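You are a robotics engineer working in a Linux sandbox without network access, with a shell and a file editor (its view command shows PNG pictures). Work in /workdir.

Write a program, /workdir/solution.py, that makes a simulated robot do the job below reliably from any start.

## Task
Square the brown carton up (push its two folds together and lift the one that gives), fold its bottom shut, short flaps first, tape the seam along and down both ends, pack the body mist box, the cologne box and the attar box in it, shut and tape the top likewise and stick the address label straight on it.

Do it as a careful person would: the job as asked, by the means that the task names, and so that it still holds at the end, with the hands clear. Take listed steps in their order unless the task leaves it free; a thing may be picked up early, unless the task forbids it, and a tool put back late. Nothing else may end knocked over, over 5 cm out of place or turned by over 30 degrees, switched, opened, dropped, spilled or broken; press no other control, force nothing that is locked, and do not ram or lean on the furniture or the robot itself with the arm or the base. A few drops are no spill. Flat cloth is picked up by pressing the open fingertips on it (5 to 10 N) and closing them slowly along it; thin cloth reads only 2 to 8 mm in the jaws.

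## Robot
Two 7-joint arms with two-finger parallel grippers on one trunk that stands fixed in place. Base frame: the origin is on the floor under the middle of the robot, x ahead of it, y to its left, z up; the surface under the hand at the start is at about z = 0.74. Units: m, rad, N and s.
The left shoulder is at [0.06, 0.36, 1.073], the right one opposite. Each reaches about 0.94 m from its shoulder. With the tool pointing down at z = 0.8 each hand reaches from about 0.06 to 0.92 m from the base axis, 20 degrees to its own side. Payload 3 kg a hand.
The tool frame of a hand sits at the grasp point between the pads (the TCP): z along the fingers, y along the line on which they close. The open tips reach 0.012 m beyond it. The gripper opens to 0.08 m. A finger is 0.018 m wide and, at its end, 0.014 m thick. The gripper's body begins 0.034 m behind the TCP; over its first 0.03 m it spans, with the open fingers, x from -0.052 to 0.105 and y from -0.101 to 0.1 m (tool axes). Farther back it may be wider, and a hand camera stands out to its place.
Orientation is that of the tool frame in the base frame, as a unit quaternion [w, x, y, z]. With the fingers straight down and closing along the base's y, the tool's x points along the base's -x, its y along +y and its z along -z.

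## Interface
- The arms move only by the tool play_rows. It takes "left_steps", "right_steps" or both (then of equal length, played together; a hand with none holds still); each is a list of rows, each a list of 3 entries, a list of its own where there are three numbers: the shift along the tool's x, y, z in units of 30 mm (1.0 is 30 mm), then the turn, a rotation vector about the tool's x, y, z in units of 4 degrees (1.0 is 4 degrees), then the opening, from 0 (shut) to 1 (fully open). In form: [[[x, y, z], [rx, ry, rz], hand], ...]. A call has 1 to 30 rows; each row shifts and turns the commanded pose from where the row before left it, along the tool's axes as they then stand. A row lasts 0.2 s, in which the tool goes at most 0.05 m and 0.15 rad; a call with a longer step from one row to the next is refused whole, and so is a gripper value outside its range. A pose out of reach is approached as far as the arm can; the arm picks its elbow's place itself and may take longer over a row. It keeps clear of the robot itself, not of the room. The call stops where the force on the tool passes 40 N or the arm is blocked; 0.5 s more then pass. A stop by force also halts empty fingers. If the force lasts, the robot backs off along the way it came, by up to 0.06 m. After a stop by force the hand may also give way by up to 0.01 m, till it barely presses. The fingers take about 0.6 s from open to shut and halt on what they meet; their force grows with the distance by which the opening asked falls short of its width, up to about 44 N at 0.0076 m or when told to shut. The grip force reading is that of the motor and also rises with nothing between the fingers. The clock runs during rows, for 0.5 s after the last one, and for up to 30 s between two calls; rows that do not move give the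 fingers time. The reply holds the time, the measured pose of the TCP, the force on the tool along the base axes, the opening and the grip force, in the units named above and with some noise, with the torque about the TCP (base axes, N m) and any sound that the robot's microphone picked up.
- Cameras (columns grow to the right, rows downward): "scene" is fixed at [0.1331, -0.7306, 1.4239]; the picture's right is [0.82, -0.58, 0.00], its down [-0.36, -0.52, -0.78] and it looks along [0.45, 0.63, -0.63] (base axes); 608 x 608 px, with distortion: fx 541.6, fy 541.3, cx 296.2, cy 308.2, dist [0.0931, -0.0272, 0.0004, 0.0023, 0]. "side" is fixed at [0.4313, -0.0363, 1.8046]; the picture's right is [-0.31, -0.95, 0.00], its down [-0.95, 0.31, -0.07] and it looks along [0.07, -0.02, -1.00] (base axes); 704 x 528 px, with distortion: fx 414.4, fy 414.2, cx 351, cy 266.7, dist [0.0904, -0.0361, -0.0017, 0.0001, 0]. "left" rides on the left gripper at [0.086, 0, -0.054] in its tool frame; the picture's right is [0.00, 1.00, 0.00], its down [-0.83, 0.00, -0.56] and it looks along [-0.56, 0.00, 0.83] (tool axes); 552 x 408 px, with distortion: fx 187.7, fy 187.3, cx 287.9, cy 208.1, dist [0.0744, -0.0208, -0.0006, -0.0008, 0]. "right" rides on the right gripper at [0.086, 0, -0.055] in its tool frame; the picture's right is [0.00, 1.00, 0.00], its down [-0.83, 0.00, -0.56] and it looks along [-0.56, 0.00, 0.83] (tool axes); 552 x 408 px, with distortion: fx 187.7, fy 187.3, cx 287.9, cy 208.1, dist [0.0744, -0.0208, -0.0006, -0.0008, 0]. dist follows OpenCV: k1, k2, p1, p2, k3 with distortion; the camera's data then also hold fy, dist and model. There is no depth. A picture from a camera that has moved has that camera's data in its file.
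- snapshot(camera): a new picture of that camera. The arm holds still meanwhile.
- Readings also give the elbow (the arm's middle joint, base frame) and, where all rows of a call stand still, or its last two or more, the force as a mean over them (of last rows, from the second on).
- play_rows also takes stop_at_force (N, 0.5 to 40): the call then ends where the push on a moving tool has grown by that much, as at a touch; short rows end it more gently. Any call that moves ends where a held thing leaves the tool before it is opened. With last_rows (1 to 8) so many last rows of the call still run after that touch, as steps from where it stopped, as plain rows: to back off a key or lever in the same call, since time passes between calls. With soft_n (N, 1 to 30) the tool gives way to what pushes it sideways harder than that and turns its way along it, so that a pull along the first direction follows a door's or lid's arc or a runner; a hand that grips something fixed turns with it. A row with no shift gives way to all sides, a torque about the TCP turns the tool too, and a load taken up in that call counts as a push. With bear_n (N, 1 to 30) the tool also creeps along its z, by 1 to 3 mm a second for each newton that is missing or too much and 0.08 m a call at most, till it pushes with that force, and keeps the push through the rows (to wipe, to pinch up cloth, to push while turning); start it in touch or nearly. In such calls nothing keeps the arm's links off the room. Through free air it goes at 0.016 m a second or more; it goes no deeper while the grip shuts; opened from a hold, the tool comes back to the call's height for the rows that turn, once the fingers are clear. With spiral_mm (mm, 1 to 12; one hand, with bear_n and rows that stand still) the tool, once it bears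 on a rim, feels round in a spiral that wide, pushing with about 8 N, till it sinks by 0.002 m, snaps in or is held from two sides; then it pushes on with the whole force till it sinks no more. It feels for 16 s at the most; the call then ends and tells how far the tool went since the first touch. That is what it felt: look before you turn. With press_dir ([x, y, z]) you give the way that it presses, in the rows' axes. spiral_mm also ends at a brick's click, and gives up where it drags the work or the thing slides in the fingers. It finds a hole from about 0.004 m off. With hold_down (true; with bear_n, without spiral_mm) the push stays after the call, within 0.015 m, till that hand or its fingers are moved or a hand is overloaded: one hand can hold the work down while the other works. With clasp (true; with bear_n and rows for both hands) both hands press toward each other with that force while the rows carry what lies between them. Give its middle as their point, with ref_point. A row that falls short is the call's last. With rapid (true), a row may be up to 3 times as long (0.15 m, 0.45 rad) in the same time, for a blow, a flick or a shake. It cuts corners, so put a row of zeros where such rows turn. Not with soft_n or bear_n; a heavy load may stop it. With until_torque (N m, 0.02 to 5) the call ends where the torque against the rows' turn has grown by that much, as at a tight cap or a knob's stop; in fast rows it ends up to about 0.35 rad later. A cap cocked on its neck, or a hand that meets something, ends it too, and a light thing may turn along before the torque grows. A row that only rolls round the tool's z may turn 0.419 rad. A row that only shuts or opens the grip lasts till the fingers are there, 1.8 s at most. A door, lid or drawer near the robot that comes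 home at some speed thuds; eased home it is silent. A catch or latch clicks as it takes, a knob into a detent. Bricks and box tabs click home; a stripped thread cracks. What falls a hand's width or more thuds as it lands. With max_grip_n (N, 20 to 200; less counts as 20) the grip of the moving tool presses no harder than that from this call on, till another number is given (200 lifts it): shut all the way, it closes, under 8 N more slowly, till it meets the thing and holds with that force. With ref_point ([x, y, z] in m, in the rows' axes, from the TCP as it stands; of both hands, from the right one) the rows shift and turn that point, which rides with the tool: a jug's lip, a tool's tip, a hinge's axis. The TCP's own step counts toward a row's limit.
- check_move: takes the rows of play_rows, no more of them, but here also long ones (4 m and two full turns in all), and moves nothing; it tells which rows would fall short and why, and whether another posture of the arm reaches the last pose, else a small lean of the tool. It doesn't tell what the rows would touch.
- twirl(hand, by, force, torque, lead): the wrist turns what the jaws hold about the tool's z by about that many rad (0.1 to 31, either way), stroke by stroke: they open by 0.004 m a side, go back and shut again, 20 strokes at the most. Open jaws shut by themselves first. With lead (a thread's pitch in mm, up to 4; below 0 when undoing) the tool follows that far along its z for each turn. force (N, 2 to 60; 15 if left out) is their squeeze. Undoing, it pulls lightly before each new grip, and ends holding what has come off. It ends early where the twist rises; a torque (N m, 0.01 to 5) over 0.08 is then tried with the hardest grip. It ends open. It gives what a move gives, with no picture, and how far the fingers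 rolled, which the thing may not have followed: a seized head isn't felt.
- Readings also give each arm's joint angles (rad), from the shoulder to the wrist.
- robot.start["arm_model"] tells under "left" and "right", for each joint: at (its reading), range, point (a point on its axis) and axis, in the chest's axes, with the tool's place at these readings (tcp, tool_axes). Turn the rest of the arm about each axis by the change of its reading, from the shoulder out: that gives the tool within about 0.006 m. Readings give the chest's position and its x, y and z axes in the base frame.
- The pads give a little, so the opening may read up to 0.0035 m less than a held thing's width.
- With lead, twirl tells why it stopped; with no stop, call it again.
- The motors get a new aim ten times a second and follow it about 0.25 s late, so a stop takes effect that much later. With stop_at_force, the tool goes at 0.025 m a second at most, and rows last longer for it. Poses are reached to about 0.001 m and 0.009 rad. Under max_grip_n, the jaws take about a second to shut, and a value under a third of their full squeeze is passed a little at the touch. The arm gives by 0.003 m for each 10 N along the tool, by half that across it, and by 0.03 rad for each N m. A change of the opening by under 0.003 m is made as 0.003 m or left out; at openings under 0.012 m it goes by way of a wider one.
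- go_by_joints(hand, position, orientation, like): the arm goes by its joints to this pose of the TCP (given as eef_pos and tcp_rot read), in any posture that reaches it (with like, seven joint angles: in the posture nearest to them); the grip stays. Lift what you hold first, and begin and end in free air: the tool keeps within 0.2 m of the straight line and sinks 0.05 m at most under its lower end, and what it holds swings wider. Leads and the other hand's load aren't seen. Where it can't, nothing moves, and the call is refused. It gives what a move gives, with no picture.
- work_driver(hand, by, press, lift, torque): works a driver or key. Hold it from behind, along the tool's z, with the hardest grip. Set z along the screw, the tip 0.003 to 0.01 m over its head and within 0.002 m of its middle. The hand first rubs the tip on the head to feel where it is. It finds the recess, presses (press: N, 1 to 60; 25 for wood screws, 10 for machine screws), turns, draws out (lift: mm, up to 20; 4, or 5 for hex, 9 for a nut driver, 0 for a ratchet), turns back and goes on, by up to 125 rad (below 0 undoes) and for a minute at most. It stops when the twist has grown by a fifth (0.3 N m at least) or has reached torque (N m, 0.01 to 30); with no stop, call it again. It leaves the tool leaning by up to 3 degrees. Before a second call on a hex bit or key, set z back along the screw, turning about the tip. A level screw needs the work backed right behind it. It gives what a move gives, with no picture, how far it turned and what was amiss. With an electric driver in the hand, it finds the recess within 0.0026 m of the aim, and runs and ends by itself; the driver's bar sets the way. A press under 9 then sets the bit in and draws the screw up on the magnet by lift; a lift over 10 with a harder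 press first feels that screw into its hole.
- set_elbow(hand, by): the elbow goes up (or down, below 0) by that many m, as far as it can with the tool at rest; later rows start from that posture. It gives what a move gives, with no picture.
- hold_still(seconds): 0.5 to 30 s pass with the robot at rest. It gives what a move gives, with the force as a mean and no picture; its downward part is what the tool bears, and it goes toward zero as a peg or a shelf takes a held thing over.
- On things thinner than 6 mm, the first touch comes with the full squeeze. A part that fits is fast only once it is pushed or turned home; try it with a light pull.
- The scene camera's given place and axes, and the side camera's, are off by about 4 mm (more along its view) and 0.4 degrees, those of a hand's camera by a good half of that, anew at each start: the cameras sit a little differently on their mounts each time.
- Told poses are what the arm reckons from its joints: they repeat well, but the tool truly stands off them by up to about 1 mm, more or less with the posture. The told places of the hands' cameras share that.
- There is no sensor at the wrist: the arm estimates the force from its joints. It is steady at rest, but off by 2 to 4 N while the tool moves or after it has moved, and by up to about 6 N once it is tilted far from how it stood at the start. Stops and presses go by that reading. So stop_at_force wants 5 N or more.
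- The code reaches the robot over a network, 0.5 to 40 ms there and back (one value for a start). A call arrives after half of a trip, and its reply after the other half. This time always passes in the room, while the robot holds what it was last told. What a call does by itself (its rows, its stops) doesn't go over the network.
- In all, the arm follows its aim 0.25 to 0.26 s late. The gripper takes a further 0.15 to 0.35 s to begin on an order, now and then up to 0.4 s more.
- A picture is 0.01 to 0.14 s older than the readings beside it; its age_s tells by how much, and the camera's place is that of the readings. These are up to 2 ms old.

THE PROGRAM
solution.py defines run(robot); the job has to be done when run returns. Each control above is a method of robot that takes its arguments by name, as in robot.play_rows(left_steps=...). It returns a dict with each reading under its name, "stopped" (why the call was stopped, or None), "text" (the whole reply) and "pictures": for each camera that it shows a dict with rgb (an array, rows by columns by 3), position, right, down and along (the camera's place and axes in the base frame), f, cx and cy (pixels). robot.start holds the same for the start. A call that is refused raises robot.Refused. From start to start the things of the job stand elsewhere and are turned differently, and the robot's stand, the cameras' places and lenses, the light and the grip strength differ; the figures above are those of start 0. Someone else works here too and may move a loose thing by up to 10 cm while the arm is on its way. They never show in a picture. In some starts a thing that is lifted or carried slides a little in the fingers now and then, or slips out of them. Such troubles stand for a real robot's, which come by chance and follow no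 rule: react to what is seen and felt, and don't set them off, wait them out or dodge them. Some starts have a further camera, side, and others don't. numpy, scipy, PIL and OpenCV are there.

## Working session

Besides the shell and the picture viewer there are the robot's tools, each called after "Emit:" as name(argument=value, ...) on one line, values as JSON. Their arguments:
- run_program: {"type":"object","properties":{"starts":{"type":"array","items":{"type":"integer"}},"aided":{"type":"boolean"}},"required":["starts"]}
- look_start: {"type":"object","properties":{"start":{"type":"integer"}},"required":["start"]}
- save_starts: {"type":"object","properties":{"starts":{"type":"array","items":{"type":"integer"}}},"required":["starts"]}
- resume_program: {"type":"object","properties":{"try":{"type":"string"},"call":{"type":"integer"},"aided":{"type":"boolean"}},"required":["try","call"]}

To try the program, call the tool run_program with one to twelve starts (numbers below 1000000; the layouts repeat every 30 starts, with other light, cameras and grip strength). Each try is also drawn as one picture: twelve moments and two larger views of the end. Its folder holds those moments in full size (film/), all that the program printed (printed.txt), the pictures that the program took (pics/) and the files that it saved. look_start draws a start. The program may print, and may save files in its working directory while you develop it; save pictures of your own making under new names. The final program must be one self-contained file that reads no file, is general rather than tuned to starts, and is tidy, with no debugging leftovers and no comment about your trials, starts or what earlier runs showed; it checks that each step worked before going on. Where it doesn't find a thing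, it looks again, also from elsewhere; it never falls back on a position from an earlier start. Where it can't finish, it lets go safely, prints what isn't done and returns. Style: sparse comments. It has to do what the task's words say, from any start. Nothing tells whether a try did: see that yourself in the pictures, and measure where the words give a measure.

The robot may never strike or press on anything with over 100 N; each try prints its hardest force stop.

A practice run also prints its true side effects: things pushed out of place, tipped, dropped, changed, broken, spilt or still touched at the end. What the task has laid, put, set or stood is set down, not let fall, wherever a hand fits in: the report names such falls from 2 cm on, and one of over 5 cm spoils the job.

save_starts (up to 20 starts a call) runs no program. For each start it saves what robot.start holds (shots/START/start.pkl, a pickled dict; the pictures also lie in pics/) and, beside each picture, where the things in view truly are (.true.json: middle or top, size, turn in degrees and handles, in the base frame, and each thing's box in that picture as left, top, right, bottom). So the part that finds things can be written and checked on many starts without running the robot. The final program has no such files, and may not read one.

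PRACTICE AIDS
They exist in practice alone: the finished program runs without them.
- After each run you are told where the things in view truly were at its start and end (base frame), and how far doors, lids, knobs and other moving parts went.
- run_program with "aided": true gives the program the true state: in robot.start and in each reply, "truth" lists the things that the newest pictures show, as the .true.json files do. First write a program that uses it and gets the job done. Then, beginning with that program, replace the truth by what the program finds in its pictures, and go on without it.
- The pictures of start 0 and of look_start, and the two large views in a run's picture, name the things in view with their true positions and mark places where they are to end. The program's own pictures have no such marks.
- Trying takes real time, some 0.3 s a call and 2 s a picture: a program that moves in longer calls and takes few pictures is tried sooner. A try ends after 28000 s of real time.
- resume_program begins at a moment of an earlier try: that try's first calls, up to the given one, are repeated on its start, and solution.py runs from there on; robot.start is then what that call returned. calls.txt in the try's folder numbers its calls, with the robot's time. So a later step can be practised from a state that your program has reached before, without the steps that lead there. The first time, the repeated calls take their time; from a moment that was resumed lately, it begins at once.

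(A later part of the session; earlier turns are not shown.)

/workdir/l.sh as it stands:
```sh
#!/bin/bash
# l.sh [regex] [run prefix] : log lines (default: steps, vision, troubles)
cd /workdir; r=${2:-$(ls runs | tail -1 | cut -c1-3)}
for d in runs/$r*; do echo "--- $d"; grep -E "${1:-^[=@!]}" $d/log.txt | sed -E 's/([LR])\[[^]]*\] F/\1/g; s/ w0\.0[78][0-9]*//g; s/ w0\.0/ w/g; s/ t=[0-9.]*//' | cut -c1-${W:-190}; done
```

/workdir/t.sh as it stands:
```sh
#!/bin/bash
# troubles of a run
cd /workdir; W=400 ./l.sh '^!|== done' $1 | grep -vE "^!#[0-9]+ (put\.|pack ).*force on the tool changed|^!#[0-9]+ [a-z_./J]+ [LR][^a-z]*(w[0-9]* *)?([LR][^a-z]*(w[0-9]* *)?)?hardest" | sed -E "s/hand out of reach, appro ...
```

Emit:
run_program(starts=[118,110,120,121,122,123], aided=true)

```text
start 118: the program ran to its end; ended at 1076 s after 602 calls; force stops 0; side effects: cologne box was let fall 2 cm into its place; attar box was let fall 2 cm into its place; picture: runs/080_start118/film.png
truly, at the start (base frame, m): brown carton middle [0.577, -0.218, 0.742], turned -106.0 degrees; body mist box middle [0.639, -0.031, 0.758], turned 97.0 degrees; brown carton inside top [0.534, -0.206, 0.813], turned -106.0 degrees; cologne box middle [0.586, 0.174, 0.758], turned 45.0 degrees; attar box middle [0.462, 0.038, 0.758], turned 43.0 degrees; address label middle [0.76, -0.007, 0.815], turned -102.0 degrees; brown carton back wall middle [0.538, -0.352, 0.751], turned to 178.0 degrees (shut 90.0, open 0.0); brown carton back bottom flap middle [0.455, -0.328, 0.751], turned to 0.0 degrees (shut 90.0, open 0.0); brown carton right wall middle [0.53, -0.382, 0.744], turned to 2.0 degrees (shut 90.0, open 0.0); brown carton right bottom flap middle [0.451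, -0.359, 0.744], turned to -0.0 degrees (shut 90.0, open 0.0); brown carton back top flap middle [0.621, -0.376, 0.751], turned to 0.0 degrees (shut 90.0, open 0.0); brown carton right top flap middle [0.609, -0.404, 0.744], turned to -0.0 degrees (shut 90.0, open 0.0); brown carton front bottom flap middle [0.494, -0.194, 0.742], turned to 0.0 degrees (shut 90.0, open 0.0); brown carton left wall middle [0.585, -0.189, 0.748], turned to 2.0 degrees (shut 90.0, open 0.0); brown carton left bottom flap middle [0.506, -0.166, 0.748], turned to 0.0 degrees (shut 90.0, open 0.0); brown carton front top flap middle [0.66, -0.242, 0.742], turned to 0.0 degrees (shut 90.0, open 0.0)
truly, at the end (base frame, m): brown carton middle [0.515, 0.018, 0.792], turned -176.0 degrees; body mist box middle [0.456, 0.093, 0.765], turned -179.0 degrees; brown carton inside top [0.51, 0.09, 0.748], turned -176.0 degrees; cologne box middle [0.565, 0.096, 0.765], turned -172.0 degrees; attar box middle [0.508, 0.097, 0.761], turned 2.0 degrees; address label middle [0.514, 0.058, 0.845], turned -87.0 degrees; brown carton back top flap middle [0.507, 0.126, 0.843], turned to 90.3 degrees (shut 90.0, open 0.0); brown carton back wall middle [0.505, 0.161, 0.792], turned to 90.1 degrees (shut 90.0, open 0.0); brown carton right top flap middle [0.444, 0.085, 0.839], turned to 90.0 degrees (shut 90.0, open 0.0); brown carton left top flap middle [0.576, 0.094, 0.839], turned to 90.0 degrees (shut 90.0, open 0.0); brown carton front top flap middle [0.512, 0.054, 0.843], turned to 90.3 degrees (shut 90.0, open 0.0); brown carton right wall middle [0.408, 0.083, 0.792], turned to 89.9 degrees (shut 90.0, open 0.0); brown carton left wall middle [0.611, 0.097, 0.792], turned to 89.9 degrees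 (shut 90.0, open 0.0); brown carton back bottom flap middle [0.507, 0.126, 0.742], turned to 90.0 degrees (shut 90.0, open 0.0); brown carton left bottom flap middle [0.576, 0.094, 0.745], turned to 89.7 degrees (shut 90.0, open 0.0)
truly, parts that move: brown carton back wall turns from 90 (shut) to 0 (open) degrees: 178 at the start, 45.6 to 178 on the way, 90.1 at the end; brown carton back bottom flap turns from 90 (shut) to 0 (open) degrees: 0 at the start, 0 to 90.4 on the way, 90 at the end; brown carton right wall turns from 90 (shut) to 0 (open) degrees: 2 at the start, 2 to 134.4 on the way, 89.9 at the end; brown carton right bottom flap turns from 90 (shut) to 0 (open) degrees: -0 at the start, -0 to 153.9 on the way, 89.7 at the end; brown carton back top flap turns from 90 (shut) to 0 (open) degrees: 0 at the start, -78.4 to 90.3 on the way, 90.3 at the end; brown carton right top flap turns from 90 (shut) to 0 (open) degrees: -0 at the start, -98.4 to 140.7 on the way, 90 at the end; brown carton front bottom flap turns from 90 (shut) to 0 (open) degrees: 0 at the start, 0 to 90.3 on the way, 90 at the end; brown carton left wall turns from 90 (shut) to 0 (open) degrees: 2 at the start, 2 to 134.4 on the way, 89.9 at the end

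start 110: the program ran to its end; ended at 1327 s after 715 calls; force stops 0; side effects: none; picture: runs/080_start110/film.png
truly, at the start (base frame, m): brown carton middle [0.4, -0.184, 0.742], turned -87.0 degrees; body mist box middle [0.384, 0.006, 0.758], turned 175.0 degrees; brown carton inside top [0.355, -0.187, 0.813], turned -87.0 degrees; cologne box middle [0.557, 0.024, 0.758], turned -87.0 degrees; attar box middle [0.533, 0.162, 0.758], turned -67.0 degrees; address label middle [0.658, -0.17, 0.815], turned -99.0 degrees; brown carton back top flap middle [0.493, -0.319, 0.751], turned to 0.0 degrees (shut 90.0, open 0.0); brown carton right top flap middle [0.491, -0.35, 0.744], turned to -0.0 degrees (shut 90.0, open 0.0); brown carton back wall middle [0.407, -0.324, 0.751], turned to 178.0 degrees (shut 90.0, open 0.0); brown carton right wall middle [0.409, -0.354, 0.744], turned to 2.0 degrees (shut 90.0, open 0.0); brown carton front top flap middle [0.486, -0.18, 0.742], turned to 0.0 degrees (shut 90.0, open 0.0); brown carton left top flap middle [0.48, -0.15, 0.748], turned to 0.0 degrees (shut 90.0, open 0.0); label feeder middle [0.701, -0.177, 0.777], turned -99.0 degrees; brown carton back bottom flap middle [0.321, -0.328, 0.751], turned to 0.0 degrees (shut 90.0, open 0.0); brown carton left wall middle [0.398, -0.154, 0.748], turned to 2.0 degrees (shut 90.0, open 0.0); brown carton right bottom flap middle [0.326, -0.358, 0.744], turned to -0.0 degrees (shut 90.0, open 0.0)
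truly, at the end (base frame, m): brown carton middle [0.41, -0.007, 0.861], turned -157.0 degrees; body mist box middle [0.85, 0.321, 0.758], turned 93.0 degrees; brown carton inside top [0.437, -0.074, 0.906], turned -157.0 degrees; cologne box middle [0.733, 0.327, 0.758], turned 1.0 degrees; attar box middle [0.429, 0.318, 0.758], turned 135.0 degrees; address label middle [0.658, -0.17, 0.815], turned -99.0 degrees; brown carton back bottom flap middle [0.453, -0.106, 0.912], turned to 90.3 degrees (shut 90.0, open 0.0); brown carton back wall middle [0.467, -0.139, 0.861], turned to 89.2 degrees (shut 90.0, open 0.0); brown carton right bottom flap middle [0.377, -0.098, 0.908], turned to 90.0 degrees (shut 90.0, open 0.0); brown carton left bottom flap middle [0.5, -0.048, 0.908], turned to 90.0 degrees (shut 90.0, open 0.0); brown carton front bottom flap middle [0.423, -0.04, 0.912], turned to 90.3 degrees (shut 90.0, open 0.0); brown carton right wall middle [0.344, -0.113, 0.861], turned to 90.8 degrees (shut 90.0, open 0.0); brown carton back top flap middle [0.467, -0.138, 0.775], turned to 1.5 degrees (shut 90.0, open 0.0); brown carton left wall middle [0.532, -0.034, 0.861], turned to 90.8 degrees (shut 90.0, open 0.0); brown carton right top flap middle [0.344, -0.112, 0.779], turned to -0.0 degrees (shut 90.0, open 0.0); label feeder middle [0.701, -0.177, 0.777], turned -99.0 degrees
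truly, parts that move: brown carton back top flap turns from 90 (shut) to 0 (open) degrees: 0 at the start, 0 to 9.4 on the way, 1.5 at the end; brown carton right top flap turns from 90 (shut) to 0 (open) degrees: -0 at the start, -0 to -0 on the way, -0 at the end; brown carton back wall turns from 90 (shut) to 0 (open) degrees: 178 at the start, 45.8 to 178 on the way, 89.2 at the end; brown carton right wall turns from 90 (shut) to 0 (open) degrees: 2 at the start, 2 to 134.2 on the way, 90.8 at the end; brown carton front top flap turns from 90 (shut) to 0 (open) degrees: 0 at the start, -1.4 to 4.7 on the way, -0 at the end; brown carton left top flap turns from 90 (shut) to 0 (open) degrees: 0 at the start, 0 to 2.2 on the way, 2.2 at the end; brown carton back bottom flap turns from 90 (shut) to 0 (open) degrees: 0 at the start, -0.8 to 90.3 on the way, 90.3 at the end; brown carton left wall turns from 90 (shut) to 0 (open) degrees: 2 at the start, 2 to 134.2 on the way, 90.8 at the end
Stopped at 3 shutting and taping the bottom a pose was out of reach

start 120: the program ran to its end; ended at 1104 s after 614 calls; force stops 0; side effects: none; picture: runs/080_start120/film.png
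truly, at the start (base frame, m): brown carton middle [0.498, -0.147, 0.742], turned -76.0 degrees; body mist box middle [0.406, 0.089, 0.758], turned -33.0 degrees; brown carton inside top [0.455, -0.158, 0.813], turned -76.0 degrees; cologne box middle [0.665, 0.143, 0.758], turned -73.0 degrees; attar box middle [0.525, 0.048, 0.758], turned 152.0 degrees; address label middle [0.636, -0.085, 0.815], turned -77.0 degrees; brown carton back bottom flap middle [0.449, -0.304, 0.751], turned to 0.0 degrees (shut 90.0, open 0.0); brown carton back wall middle [0.533, -0.283, 0.751], turned to 178.0 degrees (shut 90.0, open 0.0); brown carton right bottom flap middle [0.46, -0.332, 0.744], turned to -0.0 degrees (shut 90.0, open 0.0); brown carton front bottom flap middle [0.415, -0.169, 0.742], turned to 0.0 degrees (shut 90.0, open 0.0); brown carton left bottom flap middle [0.411, -0.138, 0.748], turned to 0.0 degrees (shut 90.0, open 0.0); brown carton left wall middle [0.491, -0.118, 0.748], turned to 2.0 degrees (shut 90.0, open 0.0); brown carton back top flap middle [0.616, -0.262, 0.751], turned to 0.0 degrees (shut 90.0, open 0.0); brown carton front top flap middle [0.582, -0.126, 0.742], turned to 0.0 degrees (shut 90.0, open 0.0); brown carton left top flap middle [0.571, -0.098, 0.748], turned to 0.0 degrees (shut 90.0, open 0.0); red tape gun middle [0.469, -0.477, 0.769], turned 13.0 degrees
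truly, at the end (base frame, m): brown carton middle [0.508, 0.017, 0.792], turned -176.0 degrees; body mist box middle [0.451, 0.09, 0.765], turned -178.0 degrees; brown carton inside top [0.504, 0.089, 0.748], turned -176.0 degrees; cologne box middle [0.56, 0.096, 0.765], turned 8.0 degrees; attar box middle [0.503, 0.102, 0.761], turned 3.0 degrees; address label middle [0.509, 0.055, 0.845], turned -87.0 degrees; brown carton back top flap middle [0.501, 0.125, 0.843], turned to 90.3 degrees (shut 90.0, open 0.0); brown carton back wall middle [0.499, 0.161, 0.792], turned to 89.9 degrees (shut 90.0, open 0.0); brown carton right top flap middle [0.438, 0.084, 0.839], turned to 90.0 degrees (shut 90.0, open 0.0); red tape gun middle [0.488, -0.477, 0.769], turned 11.0 degrees; brown carton left top flap middle [0.57, 0.094, 0.839], turned to 90.0 degrees (shut 90.0, open 0.0); brown carton front top flap middle [0.506, 0.053, 0.843], turned to 90.3 degrees (shut 90.0, open 0.0); brown carton right wall middle [0.402, 0.082, 0.792], turned to 90.1 degrees (shut 90.0, open 0.0); brown carton left wall middle [0.605, 0.096, 0.792], turned to 90.1 degrees (shut 90.0, open 0.0); brown carton back bottom flap middle [0.501, 0.125, 0.742], turned to 90.0 degrees (shut 90.0, open 0.0); brown carton left bottom flap middle [0.57, 0.094, 0.745], turned to 89.7 degrees (shut 90.0, open 0.0)
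truly, parts that move: brown carton back bottom flap turns from 90 (shut) to 0 (open) degrees: 0 at the start, -1.3 to 90.3 on the way, 90 at the end; brown carton back wall turns from 90 (shut) to 0 (open) degrees: 178 at the start, 46 to 178 on the way, 89.9 at the end; brown carton right bottom flap turns from 90 (shut) to 0 (open) degrees: -0 at the start, -0 to 154.8 on the way, 89.9 at the end; brown carton front bottom flap turns from 90 (shut) to 0 (open) degrees: 0 at the start, -1.3 to 90.4 on the way, 90 at the end; brown carton left bottom flap turns from 90 (shut) to 0 (open) degrees: 0 at the start, 0 to 155.4 on the way, 89.7 at the end; brown carton left wall turns from 90 (shut) to 0 (open) degrees: 2 at the start, 2 to 134 on the way, 90.1 at the end; brown carton back top flap turns from 90 (shut) to 0 (open) degrees: 0 at the start, -78 to 90.3 on the way, 90.3 at the end; brown carton front top flap turns from 90 (shut) to 0 (open) degrees: 0 at the start, -79.5 to 90.3 on the way, 90.3 at the end

start 121: the program ran to its end; ended at 1001 s after 551 calls; force stops 0; side effects: none; picture: runs/080_start121/film.png
truly, at the start (base frame, m): brown carton middle [0.414, -0.254, 0.742], turned -35.0 degrees; body mist box middle [0.376, -0.015, 0.758], turned 167.0 degrees; brown carton inside top [0.388, -0.29, 0.813], turned -35.0 degrees; cologne box middle [0.503, -0.007, 0.758], turned 86.0 degrees; attar box middle [0.362, 0.161, 0.758], turned 63.0 degrees; address label middle [0.623, 0.015, 0.815], turned -113.0 degrees; brown carton back wall middle [0.529, -0.333, 0.751], turned to 178.0 degrees (shut 90.0, open 0.0); brown carton back bottom flap middle [0.479, -0.404, 0.751], turned to 0.0 degrees (shut 90.0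, open 0.0); brown carton left wall middle [0.389, -0.237, 0.748], turned to 2.0 degrees (shut 90.0, open 0.0); brown carton front bottom flap middle [0.364, -0.325, 0.742], turned to 0.0 degrees (shut 90.0, open 0.0); brown carton left bottom flap middle [0.342, -0.304, 0.748], turned to 0.0 degrees (shut 90.0, open 0.0); brown carton back top flap middle [0.578, -0.262, 0.751], turned to 0.0 degrees (shut 90.0, open 0.0); brown carton front top flap middle [0.463, -0.183, 0.742], turned to 0.0 degrees (shut 90.0, open 0.0); brown carton left top flap middle [0.436, -0.169, 0.748], turned to 0.0 degrees (shut 90.0, open 0.0); label feeder middle [0.662, -0.003, 0.777], turned -113.0 degrees; red tape gun middle [0.593, -0.63, 0.769], turned -15.0 degrees
truly, at the end (base frame, m): brown carton middle [0.501, 0.089, 0.792], turned 179.0 degrees; body mist box middle [0.448, 0.17, 0.765], turned -3.0 degrees; brown carton inside top [0.502, 0.161, 0.748], turned 179.0 degrees; cologne box middle [0.558, 0.163, 0.765], turned 4.0 degrees; attar box middle [0.501, 0.169, 0.761], turned -2.0 degrees; address label middle [0.501, 0.127, 0.845], turned -93.0 degrees; brown carton back top flap middle [0.503, 0.197, 0.843], turned to 90.3 degrees (shut 90.0, open 0.0); brown carton right top flap middle [0.436, 0.163, 0.839], turned to 89.9 degrees (shut 90.0, open 0.0); brown carton back wall middle [0.504, 0.233, 0.792], turned to 90.1 degrees (shut 90.0, open 0.0); brown carton left top flap middle [0.568, 0.16, 0.839], turned to 89.9 degrees (shut 90.0, open 0.0); brown carton front top flap middle [0.501, 0.125, 0.843], turned to 90.3 degrees (shut 90.0, open 0.0); brown carton right wall middle [0.4, 0.163, 0.792], turned to 89.9 degrees (shut 90.0, open 0.0); brown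 carton left wall middle [0.604, 0.159, 0.792], turned to 89.9 degrees (shut 90.0, open 0.0); brown carton back bottom flap middle [0.503, 0.197, 0.742], turned to 90.0 degrees (shut 90.0, open 0.0); brown carton left bottom flap middle [0.568, 0.16, 0.745], turned to 89.7 degrees (shut 90.0, open 0.0); brown carton front bottom flap middle [0.501, 0.125, 0.742], turned to 90.0 degrees (shut 90.0, open 0.0)
truly, parts that move: brown carton back wall turns from 90 (shut) to 0 (open) degrees: 178 at the start, 45.8 to 178 on the way, 90.1 at the end; brown carton back bottom flap turns from 90 (shut) to 0 (open) degrees: 0 at the start, -0.4 to 90.4 on the way, 90 at the end; brown carton left wall turns from 90 (shut) to 0 (open) degrees: 2 at the start, 2 to 134.2 on the way, 89.9 at the end; brown carton front bottom flap turns from 90 (shut) to 0 (open) degrees: 0 at the start, -0.5 to 90.4 on the way, 90 at the end; brown carton left bottom flap turns from 90 (shut) to 0 (open) degrees: 0 at the start, 0 to 155.7 on the way, 89.7 at the end; brown carton back top flap turns from 90 (shut) to 0 (open) degrees: 0 at the start, -79.3 to 90.3 on the way, 90.3 at the end; brown carton front top flap turns from 90 (shut) to 0 (open) degrees: 0 at the start, -78.2 to 90.4 on the way, 90.3 at the end; brown carton left top flap turns from 90 (shut) to 0 (open) degrees: 0 at the start, -97.1 to 140.7 on the way, 89.9 at the end

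start 122: the program ran to its end; ended at 1014 s after 553 calls; force stops 0; side effects: body mist box was let fall 2 cm into its place; cologne box was let fall 2 cm into its place; picture: runs/080_start122/film.png
truly, at the start (base frame, m): brown carton middle [0.418, -0.192, 0.742], turned -108.0 degrees; body mist box middle [0.279, 0.058, 0.758], turned -126.0 degrees; brown carton inside top [0.376, -0.178, 0.813], turned -108.0 degrees; cologne box middle [0.482, 0.129, 0.758], turned -32.0 degrees; attar box middle [0.58, 0.123, 0.758], turned 5.0 degrees; address label middle [0.588, -0.01, 0.815], turned -90.0 degrees; brown carton front top flap middle [0.5, -0.219, 0.742], turned to 0.0 degrees (shut 90.0, open 0.0); brown carton left top flap middle [0.506, -0.189, 0.748], turned to 0.0 degrees (shut 90.0, open 0.0); brown carton back top flap middle [0.458, -0.352, 0.751], turned to 0.0 degrees (shut 90.0, open 0.0); label feeder middle [0.631, -0.01, 0.777], turned -90.0 degrees; brown carton right top flap middle [0.445, -0.379, 0.744], turned to -0.0 degrees (shut 90.0, open 0.0); brown carton left wall middle [0.427, -0.163, 0.748], turned to 2.0 degrees (shut 90.0, open 0.0); brown carton back wall middle [0.375, -0.325, 0.751], turned to 178.0 degrees (shut 90.0, open 0.0); brown carton right wall middle [0.366, -0.354, 0.744], turned to 2.0 degrees (shut 90.0, open 0.0); brown carton left bottom flap middle [0.349, -0.138, 0.748], turned to 0.0 degrees (shut 90.0, open 0.0); brown carton front bottom flap middle [0.336, -0.166, 0.742], turned to 0.0 degrees (shut 90.0, open 0.0)
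truly, at the end (base frame, m): brown carton middle [0.463, 0.032, 0.792], turned -163.0 degrees; body mist box middle [0.388, 0.092, 0.765], turned 15.0 degrees; brown carton inside top [0.441, 0.101, 0.748], turned -163.0 degrees; cologne box middle [0.494, 0.12, 0.765], turned -158.0 degrees; address label middle [0.453, 0.071, 0.845], turned -74.0 degrees; brown carton back top flap middle [0.431, 0.136, 0.843], turned to 90.3 degrees (shut 90.0, open 0.0); brown carton left top flap middle [0.505, 0.121, 0.839], turned to 89.9 degrees (shut 90.0, open 0.0); brown carton back wall middle [0.42, 0.17, 0.792], turned to 89.9 degrees (shut 90.0, open 0.0); brown carton front top flap middle [0.452, 0.066, 0.843], turned to 90.3 degrees (shut 90.0, open 0.0); brown carton left wall middle [0.539, 0.131, 0.792], turned to 90.1 degrees (shut 90.0, open 0.0); brown carton right top flap middle [0.378, 0.081, 0.839], turned to 89.9 degrees (shut 90.0, open 0.0); red tape gun middle [0.478, -0.552, 0.769], turned 9.0 degrees; brown carton back bottom flap middle [0.431, 0.136, 0.742], turned to 90.0 degrees (shut 90.0, open 0.0); brown carton left bottom flap middle [0.505, 0.121, 0.745], turned to 89.7 degrees (shut 90.0, open 0.0); brown carton right wall middle [0.344, 0.071, 0.792], turned to 90.1 degrees (shut 90.0, open 0.0); brown carton front bottom flap middle [0.452, 0.066, 0.742], turned to 90.0 degrees (shut 90.0, open 0.0)
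truly, parts that move: brown carton front top flap turns from 90 (shut) to 0 (open) degrees: 0 at the start, -76.8 to 90.3 on the way, 90.3 at the end; brown carton left top flap turns from 90 (shut) to 0 (open) degrees: 0 at the start, -98.3 to 140.8 on the way, 89.9 at the end; brown carton back top flap turns from 90 (shut) to 0 (open) degrees: 0 at the start, -80.4 to 90.3 on the way, 90.3 at the end; brown carton right top flap turns from 90 (shut) to 0 (open) degrees: -0 at the start, -97.6 to 139.2 on the way, 89.9 at the end; brown carton left wall turns from 90 (shut) to 0 (open) degrees: 2 at the start, 2 to 134.4 on the way, 90.1 at the end; brown carton back wall turns from 90 (shut) to 0 (open) degrees: 178 at the start, 45.6 to 178 on the way, 89.9 at the end; brown carton right wall turns from 90 (shut) to 0 (open) degrees: 2 at the start, 2 to 134.4 on the way, 90.1 at the end; brown carton left bottom flap turns from 90 (shut) to 0 (open) degrees: 0 at the start, 0 to 156.6 on the way, 89.7 at the end

start 123: the program ran to its end; ended at 952 s after 523 calls; force stops 0; side effects: none; picture: runs/080_start123/film.png
truly, at the start (base frame, m): brown carton middle [0.395, -0.14, 0.742], turned -90.0 degrees; body mist box middle [0.294, 0.041, 0.758], turned -79.0 degrees; brown carton inside top [0.35, -0.14, 0.813], turned -90.0 degrees; cologne box middle [0.56, 0.113, 0.758], turned 125.0 degrees; attar box middle [0.416, 0.213, 0.758], turned -43.0 degrees; address label middle [0.588, -0.01, 0.815], turned -90.0 degrees; brown carton back top flap middle [0.481, -0.28, 0.751], turned to 0.0 degrees (shut 90.0, open 0.0); carton leaflet middle [0.839, -0.33, 0.873], turned -90.0 degrees; brown carton back wall middle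 [0.395, -0.28, 0.751], turned to 178.0 degrees (shut 90.0, open 0.0); brown carton front top flap middle [0.481, -0.14, 0.742], turned to 0.0 degrees (shut 90.0, open 0.0); brown carton left top flap middle [0.477, -0.11, 0.748], turned to 0.0 degrees (shut 90.0, open 0.0); label feeder middle [0.631, -0.01, 0.777], turned -90.0 degrees; red tape gun middle [0.454, -0.556, 0.769], turned 10.0 degrees; brown carton left wall middle [0.395, -0.11, 0.748], turned to 2.0 degrees (shut 90.0, open 0.0); brown carton back bottom flap middle [0.309, -0.28, 0.751], turned to 0.0 degrees (shut 90.0, open 0.0); brown carton front bottom flap middle [0.309, -0.14, 0.742], turned to 0.0 degrees (shut 90.0, open 0.0)
truly, at the end (base frame, m): brown carton middle [0.463, 0.033, 0.792], turned -160.0 degrees; body mist box middle [0.382, 0.089, 0.765], turned 18.0 degrees; brown carton inside top [0.439, 0.101, 0.748], turned -160.0 degrees; cologne box middle [0.487, 0.123, 0.765], turned 24.0 degrees; attar box middle [0.432, 0.108, 0.761], turned -161.0 degrees; address label middle [0.45, 0.07, 0.845], turned -70.0 degrees; brown carton back top flap middle [0.426, 0.135, 0.843], turned to 90.3 degrees (shut 90.0, open 0.0); brown carton left top flap middle [0.501, 0.124, 0.839], turned to 90.0 degrees (shut 90.0, open 0.0); brown carton back wall middle [0.414, 0.168, 0.792], turned to 90.1 degrees (shut 90.0, open 0.0); brown carton left wall middle [0.534, 0.136, 0.792], turned to 89.9 degrees (shut 90.0, open 0.0); brown carton front top flap middle [0.451, 0.067, 0.843], turned to 90.3 degrees (shut 90.0, open 0.0); brown carton right top flap middle [0.377, 0.078, 0.839], turned to 90.0 degrees (shut 90.0, open 0.0); red tape gun middle [0.455, -0.556, 0.769], turned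 9.0 degrees; brown carton left bottom flap middle [0.501, 0.124, 0.745], turned to 89.7 degrees (shut 90.0, open 0.0); brown carton back bottom flap middle [0.426, 0.135, 0.742], turned to 90.0 degrees (shut 90.0, open 0.0); brown carton right wall middle [0.343, 0.066, 0.792], turned to 89.9 degrees (shut 90.0, open 0.0)
truly, parts that move: brown carton back top flap turns from 90 (shut) to 0 (open) degrees: 0 at the start, -79.5 to 90.3 on the way, 90.3 at the end; brown carton back wall turns from 90 (shut) to 0 (open) degrees: 178 at the start, 45 to 178 on the way, 90.1 at the end; brown carton front top flap turns from 90 (shut) to 0 (open) degrees: 0 at the start, -78.4 to 90.3 on the way, 90.3 at the end; brown carton left top flap turns from 90 (shut) to 0 (open) degrees: 0 at the start, -97.8 to 140.7 on the way, 90 at the end; brown carton left wall turns from 90 (shut) to 0 (open) degrees: 2 at the start, 2 to 135 on the way, 89.9 at the end; brown carton back bottom flap turns from 90 (shut) to 0 (open) degrees: 0 at the start, 0 to 90.4 on the way, 90 at the end; brown carton front bottom flap turns from 90 (shut) to 0 (open) degrees: 0 at the start, 0 to 90.4 on the way, 90 at the end; brown carton right wall turns from 90 (shut) to 0 (open) degrees: 2 at the start, 2 to 135 on the way, 89.9 at the end
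```

```bash
cd /workdir && W=170 ./t.sh 080 | head -50; grep -h "@gun_sits\|@see tape gun" runs/080_start110/log.txt | cut -c1-150 | head -20
```

```text
--- runs/080_start110
!#33 take.take_box L[-1,2,-2] w435 SLIP | body m=[447,-2,758]y180t0
!FAILED SLIP park take_box take
!#200 carry.tape R[-2,-1,-2] w heard: thud SLIP | cologn=[733,327,758]y1t0 body m=[850,321,758]y93t0
!FAILED SLIP; the comm shut tape carry travel
!#344 hop.roll_tape R[-1,-1,-4] w219 right OOR: row 6 (row 6: the arm would meet the robot's body; short by 0.006 m and 0.017 rad | gun=[262,-146,1049]y23t90
!FAILED a pose was out of reach shut tape roll_tape hop
!#430 hop.roll_tape R[-2,-2,-3] w219 right OOR: row 6 (row 6: the arm would meet the robot's body; short by 0.006 m and 0.017 rad | gun=[262,-144,1050]y24t90
!FAILED a pose was out of reach shut tape roll_tape hop
!#519 hop.roll_tape R[0,-1,-4] w219 right OOR: row 6 (row 6: the arm would meet the robot's body; short by 0.006 m and 0.017 rad | gun=[262,-143,1052]y23t90
!FAILED a pose was out of reach shut tape roll_tape hop
!#608 hop.roll_tape R[0,0,-4] w219 right OOR: row 6 (row 6: the arm would meet the robot's body; short by 0.006 m and 0.017 rad | gun=[261,-144,1052]y23t90
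!FAILED a pose was out of reach shut tape roll_tape hop
!#696 hop.roll_tape R[-2,-2,-5] w219 right OOR: row 6 (row 6: the arm would meet the robot's body; short by 0.006 m and 0.017 rad | gun=[261,-144,1054]y23t90
!FAILED a pose was out of reach shut tape roll_tape hop
!STOP 3 Failed('a pose was out of reach')
--- runs/080_start118
!#160 take.take_gun R[0,0,-2] w SLIP | fb=87 gun=[658,-571,769]y-1t0
!FAILED SLIP; the comm shut tape take_gun take
== done real 1411
--- runs/080_start120
!#59 take.take_box L[0,0,-1] w369 SLIPded pose is now the measured one 
!FAILED SLIP park take_box take
!#365 carry.pack L[2,2,0] w229 heard: thud SLIP | attar =[468,315,758]y-34t0
!FAILED SLIP pack carry travel
== done real 1378
--- runs/080_start121
== done real 1303
--- runs/080_start122
== done real 1329
--- runs/080_start123
== done real 1210
@see tape gun s0.84 0.84 (0.505,-0.638,17) err 3,2,0.3
@see tape gun s0.91 0.91 (0.502,-0.639,17) err 0,1,0.3
@see tape gun s0.85 0.82 s0.50 0.72 s0.48 0.56 s0.45 0.66 s0.52 0.00 s0.81 0.56 s0.51 0.18 (0.835,0.243,-161) err -5,0,0.5
@see tape gun s0.87 0.88 s0.64 0.78 s0.52 0.78 s0.52 0.79 s0.50 0.03 s0.76 0.48 s0.37 0.09 (0.785,0.156,-161) err -5,1,0.1
@see tape gun s0.88 0.89 s0.71 0.81 s0.53 0.82 s0.51 0.81 s0.50 0.01 s0.78 0.12 s0.45 0.22 (0.736,0.069,-161) err -4,0,-0.2
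@see tape gun s0.88 0.87 s0.90 0.82 s0.74 0.82 s0.72 0.83 s0.52 0.05 s0.81 0.55 s0.48 0.48 (0.504,-0.638,18) err 2,2,1.3
@see tape gun s0.93 0.92 (0.502,-0.640,18) err 0,0,0.6
@gun_sits_right 80 True
@see tape gun s0.92 0.91 (0.505,-0.637,18) err -1,1,1.0
@gun_sits_right 90 True
@see tape gun s0.92 0.89 (0.507,-0.636,18) err 0,2,1.1
@gun_sits_right 100 True
@see tape gun s0.89 0.88 (0.507,-0.640,16) err -0,1,0.7
@gun_sits_right 110 True
@see tape gun s0.90 0.85 (0.507,-0.639,16) err 0,1,0.3
@gun_sits_right 120 True
```

```bash
cd /workdir && grep -h "^== 1 " runs/07[379]_start{110,80,20,50}/log.txt runs/080_start*/log.txt 2>/dev/null | cut -c1-200; grep -h "@carton" runs/080_start110/log.txt | cut -c1-120 | head -14; python3 tools/roll.py 080_start110 322 346 | head -30; cat src/b_kin.py; grep -l "meet the robot" runs/*/log.txt | tail -20
```

```text
== 1 squaring the carton up call 7 real 60 b(0.467,-0.031,-149) e(0.467,-0.031,-144) p(0.527,0.070,-149) t(0.510,0.089,-176) t(0.485,0.070,-84)
== 1 squaring the carton up call 7 real 64 b(0.467,-0.031,-149) e(0.467,-0.031,-144) p(0.527,0.070,-149) t(0.510,0.089,-176) t(0.485,0.070,-84)
== 1 squaring the carton up call 7 real 46 b(0.467,-0.031,-149) e(0.467,-0.031,-144) p(0.527,0.070,-149) t(0.510,0.089,-176) t(0.485,0.070,-84)
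== 1 squaring the carton up call 7 real 46 b(0.504,-0.080,-157) e(0.507,-0.080,-144) p(0.527,0.070,-149) t(0.510,0.089,-176) t(0.530,0.070,-84)
== 1 squaring the carton up call 7 real 39 b(0.462,-0.020,-149) e(0.462,-0.020,-144) p(0.522,0.070,-149) t(0.505,0.089,-176) t(0.480,0.070,-84)
== 1 squaring the carton up call 7 real 47 b(0.427,0.021,-144) e(0.417,0.029,-144) p(0.492,0.100,-144) t(0.501,0.160,179) t(0.470,0.119,-84)
== 1 squaring the carton up call 7 real 47 b(0.417,0.040,-144) e(0.417,0.040,-144) p(0.477,0.100,-147) t(0.441,0.100,-163) t(0.435,0.070,-84)
== 1 squaring the carton up call 7 real 38 b(0.422,0.040,-144) e(0.422,0.040,-144) p(0.472,0.089,-147) t(0.438,0.100,-160) t(0.435,0.070,-81)
@carton 28 s0.29 0.88 0.89 (0.465,-0.030,-143) err -1,0,-0.0 skew 5 [-3, 1, -1, -2]
@carton 30 s0.37 0.85 0.85 (0.465,-0.030,-142) err -0,-0,0.4 skew 1 [79, 81, -1, -2]
@carton 32 s0.38 0.89 0.89 (0.465,-0.030,-142) err -1,-0,0.4 skew 1 [78, 82, -1, -2]
@carton 34 s0.38 0.90 0.90 (0.467,-0.031,-148) err 0,1,0.8 skew 0 [78, 81, -1, -2]
@carton 36 s0.42 0.79 0.79 (0.469,-0.036,-146) err 0,1,1.6 skew -1 [81, 83, 49, 69]
@carton 38 s0.48 0.72 0.73 (0.468,-0.036,-149) err -1,3,1.1 skew 1 [86, 86, 88, 88]
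@carton 43 s0.42 0.72 0.75 (0.464,-0.040,-150) err -0,1,2.1 skew 0 [80, 88, 53, 92]
@carton 77 s0.47 0.75 0.78 (0.440,-0.071,-157) err -0,4,0.0 skew 1 [85, 86, 88, 84]
@carton 83 s0.47 0.81 0.81 (0.438,-0.072,-156) err -0,-0,0.6 skew -0 [83, 84, 83, 83]
@carton 87 s0.47 0.82 0.78 (0.438,-0.070,-157) err -1,3,0.1 skew 1 [86, 87, 96, 83]
@carton 93 s0.47 0.82 0.83 (0.438,-0.071,-156) err -0,1,0.6 skew -1 [83, 84, 84, 83]
@carton 97 s0.47 0.81 0.81 (0.438,-0.070,-157) err -1,4,-0.1 skew 1 [86, 87, 94, 83]
@carton 103 s0.47 0.80 0.80 (0.438,-0.072,-156) err 0,1,0.6 skew -1 [83, 84, 84, 83]
@carton 107 s0.46 0.79 0.80 (0.438,-0.070,-157) err -1,3,0.1 skew 1 [86, 86, 93, 83]
322 hop. [-132, -45] lag [0.1, 1.6] F [3, -1, -4] 219 
324 pres [-94, -27] lag [4.0, 3.2] F [-2, 0, -4] 252 rip
325 pres [-93, -9] lag [4.1, 4.0] F [-2, 2, -4] 252 rip
326 pres [-92, 9] lag [3.4, 4.1] F [-3, 1, -7] 252 rip
327 hop. [-94, 25] lag [-0.4, 1.3] F [3, 0, -4] 219 
328 pres [-94, 16] lag [-3.1, -3.0] F [2, -1, 8] 228 rip  fb=90
329 pres [-79, 16] lag [-2.9, -0.6] F [2, -1, 3] 228 rip
330 pres [-60, 17] lag [-1.8, -1.3] F [1, -1, 4] 228 rip
331 L [-1, 2, 0] 
332 L [0, 2, 0] 
333 L [-2, 3, 0] 
334 L [-1, 3, 5] 
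335 L [-1, 3, 8] 
336 L [-1, 3, 13] 
337 pres [-24, 18] lag [-0.8, -2.9] F [-1, 0, 12] 234 rip, rip
338 pres [8, 20] lag [4.6, -3.3] F [0, 1, 12] 222 rip  bb=90
339 pres [48, 17] lag [1.7, -0.3] F [2, 1, 5] 225 rip, rip
340 pres [80, 16] lag [1.3, 0.4] F [1, 0, 2] 225 rip, rip
341 pres [81, 16] lag [1.7, -0.8] F [2, 0, 4] 225 
344 hop. [120, 13] lag [10.6, -21.0] F [1, 1, -4] 219 right hand out of reach, approached as far as the arm can: row 6 (row 
345 leav [103, 53] lag [12.0, -22.6] F [2, 1, -4] 219 


# ---------------------------------------------------------------- reach and clearance

EASY = vec(0.2, 0.0, 0.2, 2.2, 0.0, 1.2, -0.8)
EASE = vec(0.5, 0.5, 0.5, 0.25, 0.15, 0.25, 0)
GIRTH = 0.118


class Chain:
    """One arm's joints, from the model that the robot tells. Works on many poses at once."""

    def __init__(self, model, chest):
        self.at = np.array(model["at"])
        self.low, self.high = np.array(model["range"]).T
        self.points = np.array(model["point"]) + chest
        self.axes = np.array([unit(a) for a in model["axis"]])
        self.tool = pose(np.add(model["tcp"], chest), Rotation.from_matrix(np.array(model["tool_axes"]).T).as_matrix())

    def forward(self, joints):
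        """The tool's places and axes, and each joint's point and axis."""
        r, p = np.tile(np.eye(3), (len(joints), 1, 1)), np.zeros((len(joints), 3))
        points, directions = [], []
        for point, axis, angles in zip(self.points, self.axes, (joints - self.at).T):
            points.append(r @ point + p)
            directions.append(r @ axis)
            r = r @ Rotation.from_rotvec(np.outer(angles, axis)).as_matrix()
            p = points[-1] - r @ point
        return r @ self.tool[:3, 3] + p, r @ self.tool[:3, :3], np.stack(points, 1), np.stack(directions, 1)

    def postures(self, goals, near=None):
        """Joint angles for the poses, comfortable or near to given ones, and their margins (below 0: out of reach)."""
        goals = np.reshape(goals, (-1, 4, 4))
        q = np.tile(EASY, (len(goals), 1)) if near is None else np.array(near)
        for k in range(24):
            p, r, points, directions = self.forward(q)
            error = np.hstack([goals[:, :3, 3] - p, np.cross(r[:, :, 2], goals[:, :3, 2])])
            columns = np.concatenate([np.cross(directions, p[:, None] - points), directions], 2)
            free = (EASY - q) * EASE * (k < 18 and near is None)
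            wanted = error - np.einsum("nji,nj->ni", columns, free)
            weights = np.linalg.solve(columns.transpose(0, 2, 1) @ columns + 1e-3 * np.eye(6), wanted[..., None])
            step = (columns @ weights)[..., 0] + free
            q += step / np.maximum(1, np.abs(step).max(1, keepdims=True) / 0.4)
            q[:, :6] = np.clip(q, self.low, self.high)[:, :6]
        p, r, _, directions = self.forward(q)
        sine = (np.cross(r[:, :, 0], goals[:, :3, 0]) * directions[:, 6]).sum(1)
        twist = np.arctan2(sine, (r[:, :, 0] * goals[:, :3, 0]).sum(1))
        q[:, 6] = EASY[6] + wrap(q[:, 6] + twist - EASY[6], 2 * math.pi)
        bent = np.minimum(q[:, 3] - 0.8, q[:, 5] + 0.15)
        margin = np.minimum((np.minimum(q - self.low, self.high - q) * (1, 1, 1, 1.3, 1, 1, 1)).min(1), bent)
        return q, margin - 10 * np.linalg.norm(error, axis=1)

    def within_reach(self, poses):
        """The poses, moved toward or away from the shoulder where the elbow could not stretch or bend enough."""
        poses = np.array(poses)
        for _ in range(12):
            elbows = self.postures(poses)[0][:, 3]
            steps = 0.01 * (elbows > self.high[3] - 0.01) - 0.015 * (elbows < 0.8)
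            if not steps.any():
                break
            for t, step in zip(poses, steps):
                t[:2, 3] += step * unit((apply(t, -0.21 * Z) - self.points[1])[:2])
        return poses

    def links(self, joints):
        """Points inside the hand (the first four), the wrist, the forearm and the elbow, all about GIRTH thick."""
        p, r, points, directions = self.forward(joints)
        wrist, along = points[:, 5], directions[:, 4]
        forearm = along * ((points[:, 3] - wrist) * along).sum(1, keepdims=True)
        hand = [p + r @ (0, y, z) for y, z in ((-0.04, -0.1), (0.04, -0.1), (0, -0.17), (0, -0.235))]
        arm = [wrist + forearm * part + directions[:, 5] * aside
               for part, aside in ((0, 0), (0, 0.07), (0.2, 0.06), (0.4, 0.035), (0.6, 0), (0.8, 0))]
        return np.stack(hand + arm + [points[:, 3] + directions[:, 3] * aside for aside in (-0.055, 0, 0.055)], 1)


def grid(*ticks):
    return np.array(list(itertools.product(*ticks)), float)


def balls(points, radius):
    return np.column_stack([points, np.full(len(points), radius)])


def moved(frames, shape):
    return np.vstack([np.column_stack([apply(t, shape[:, :3]), shape[:, 3]]) for t in np.reshape(frames, (-1, 4, 4))])


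def hand_shape(opening):
    finger = opening / 2 + 0.007
    return np.vstack([
        balls(grid([0], [-finger, finger], [0.004, -0.012, -0.028]), 0.01),
        balls(grid([-0.011, 0.011], np.linspace(-0.091, 0.091, 11), [-0.044]), 0.01),
        balls(grid([0], np.linspace(-0.075, 0.075, 5), [-0.075]), 0.028),
        balls([(-0.034, 0, -0.064), (0.097, 0, -0.067)], 0.024),
        balls(grid([0], [0], [-0.14, -0.21]), 0.065)])


def clearance(shape, blocks):
    """The least distance between balls and blocks, each given as its middle's pose and its half size."""
    least = 1.0
    for frame, half in blocks:
        q = np.abs(apply(inv(frame), shape[:, :3])) - half
        least = min(least, (np.linalg.norm(np.maximum(q, 0), axis=1) + np.minimum(q.max(1), 0) - shape[:, 3]).min())
    return least
runs/064_start71/log.txt
runs/065_start71/log.txt
runs/076_start91/log.txt
runs/080_start110/log.txt
```

```bash
cd /workdir && awk '/^!#200 /,/^#300 /' runs/080_start110/log.txt | grep -E "carton=|draw_out|move_gun|@" | cut -c1-210 | head -50
```

```text
#205 back_off.let_go t=370.3 R[0.481,-0.3797,1.0986] F[0,0,2] w0.0504 | carton=[431,22,861]y-152t90
@carton 43 s0.42 0.72 0.75 (0.464,-0.040,-150) err -0,1,2.1 skew 0 [80, 88, 53, 92]
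@see tape gun s0.85 0.82 s0.50 0.72 s0.48 0.56 s0.45 0.66 s0.52 0.00 s0.81 0.56 s0.51 0.18 (0.835,0.243,-161) err -5,0,0.5
#224 draw_out.fetch_gun t=412.9 L[0.7522,0.1323,1.0535] F[-2,0,0] w0.0153 
#225 draw_out.fetch_gun t=416.0 L[0.7531,0.1311,0.841] F[-1,0,1] w0.0153 
#226 draw_out.fetch_gun t=420.9 L[0.8041,0.2206,0.8216] F[-1,1,1] w0.0153 
#227 draw_out.fetch_gun t=422.0 L[0.8042,0.2207,0.8217] F[-1,0,0] w0.0153 
#228 draw_out.fetch_gun t=423.6 L[0.8041,0.2206,0.8142] F[-1,0,1] w0.0153 
#229 draw_out.fetch_gun t=424.9 L[0.8043,0.2208,0.8123] F[-2,1,4] w0.0153 
#230 draw_out.fetch_gun t=426.0 L[0.8045,0.2207,0.8123] F[-3,2,8] w0.0159 
#231 draw_out.fetch_gun t=427.1 L[0.8047,0.2206,0.8123] F[-3,1,11] w0.0156 
#232 draw_out.fetch_gun t=430.2 L[0.7555,0.1334,0.8124] F[2,4,12] w0.0153 | gun=[791,156,769]y-161t0
@see tape gun s0.87 0.88 s0.64 0.78 s0.52 0.78 s0.52 0.79 s0.50 0.03 s0.76 0.48 s0.37 0.09 (0.785,0.156,-161) err -5,1,0.1
#249 draw_out.fetch_gun t=472.7 R[0.7018,0.044,1.0492] F[0,2,2] w0.015 
#250 draw_out.fetch_gun t=475.8 R[0.7023,0.0446,0.8379] F[2,1,2] w0.015 
#251 draw_out.fetch_gun t=480.7 R[0.7546,0.134,0.8191] F[2,0,3] w0.015 | carton=[434,19,861]y-149t90
#252 draw_out.fetch_gun t=481.8 R[0.7546,0.134,0.819] F[2,0,3] w0.015 
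#253 draw_out.fetch_gun t=483.4 R[0.7543,0.1336,0.8128] F[1,-2,4] w0.015 
#254 draw_out.fetch_gun t=484.7 R[0.7543,0.1336,0.8128] F[-1,-3,8] w0.015 
#255 draw_out.fetch_gun t=485.8 R[0.7547,0.1336,0.8128] F[-1,-4,11] w0.0153 
#256 draw_out.fetch_gun t=486.9 R[0.7552,0.1341,0.8126] F[-2,-5,14] w0.0153 
#257 draw_out.fetch_gun t=490.0 R[0.7049,0.0481,0.8125] F[1,5,17] w0.015 | carton=[405,-8,861]y-156t90 gun=[741,70,769]y-161t0
@see tape gun s0.88 0.89 s0.71 0.81 s0.53 0.82 s0.51 0.81 s0.50 0.01 s0.78 0.12 s0.45 0.22 (0.736,0.069,-161) err -4,0,-0.2
#273 move_gun.fetch_gun t=530.3 R[0.7683,0.0998,1.0505] F[1,1,3] w0.0801 
#274 move_gun.fetch_gun t=533.6 R[0.7686,0.0998,0.8282] F[0,1,1] w0.0801 
#275 grasp.move_gun t=534.7 R[0.7684,0.0995,0.813] F[1,3,2] w0.0699 
#276 grasp.move_gun t=536.8 R[0.7688,0.0995,0.7775] F[0,2,4] w0.0699 
#277 grasp.move_gun t=539.3 R[0.7689,0.0996,0.7778] F[-1,1,4] w0.0219 | gun=[739,71,769]y-161t0
#278 move_gun.fetch_gun t=543.1 R[0.7693,0.1002,1.0176] F[1,2,-2] w0.0219 | gun=[739,71,1009]y-161t0
#279 move_gun.fetch_gun t=548.5 R[0.4709,-0.6677,1.0173] F[0,-1,-3] w0.0219 | gun=[492,-643,987]y17t32
#280 move_gun.fetch_gun t=553.0 R[0.4703,-0.6678,0.7988] F[-1,0,-1] w0.0219 | gun=[500,-641,782]y17t5
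#281 move_gun.fetch_gun t=554.5 R[0.4711,-0.6676,0.7822] F[-3,0,10] w0.0219 | gun=[502,-640,769]y17t0
#282 move_gun.fetch_gun t=557.9 R[0.4711,-0.6677,0.7824] F[0,-1,2] w0.0801 
@see tape gun s0.88 0.87 s0.90 0.82 s0.74 0.82 s0.72 0.83 s0.52 0.05 s0.81 0.55 s0.48 0.48 (0.504,-0.638,18) err 2,2,1.3
```

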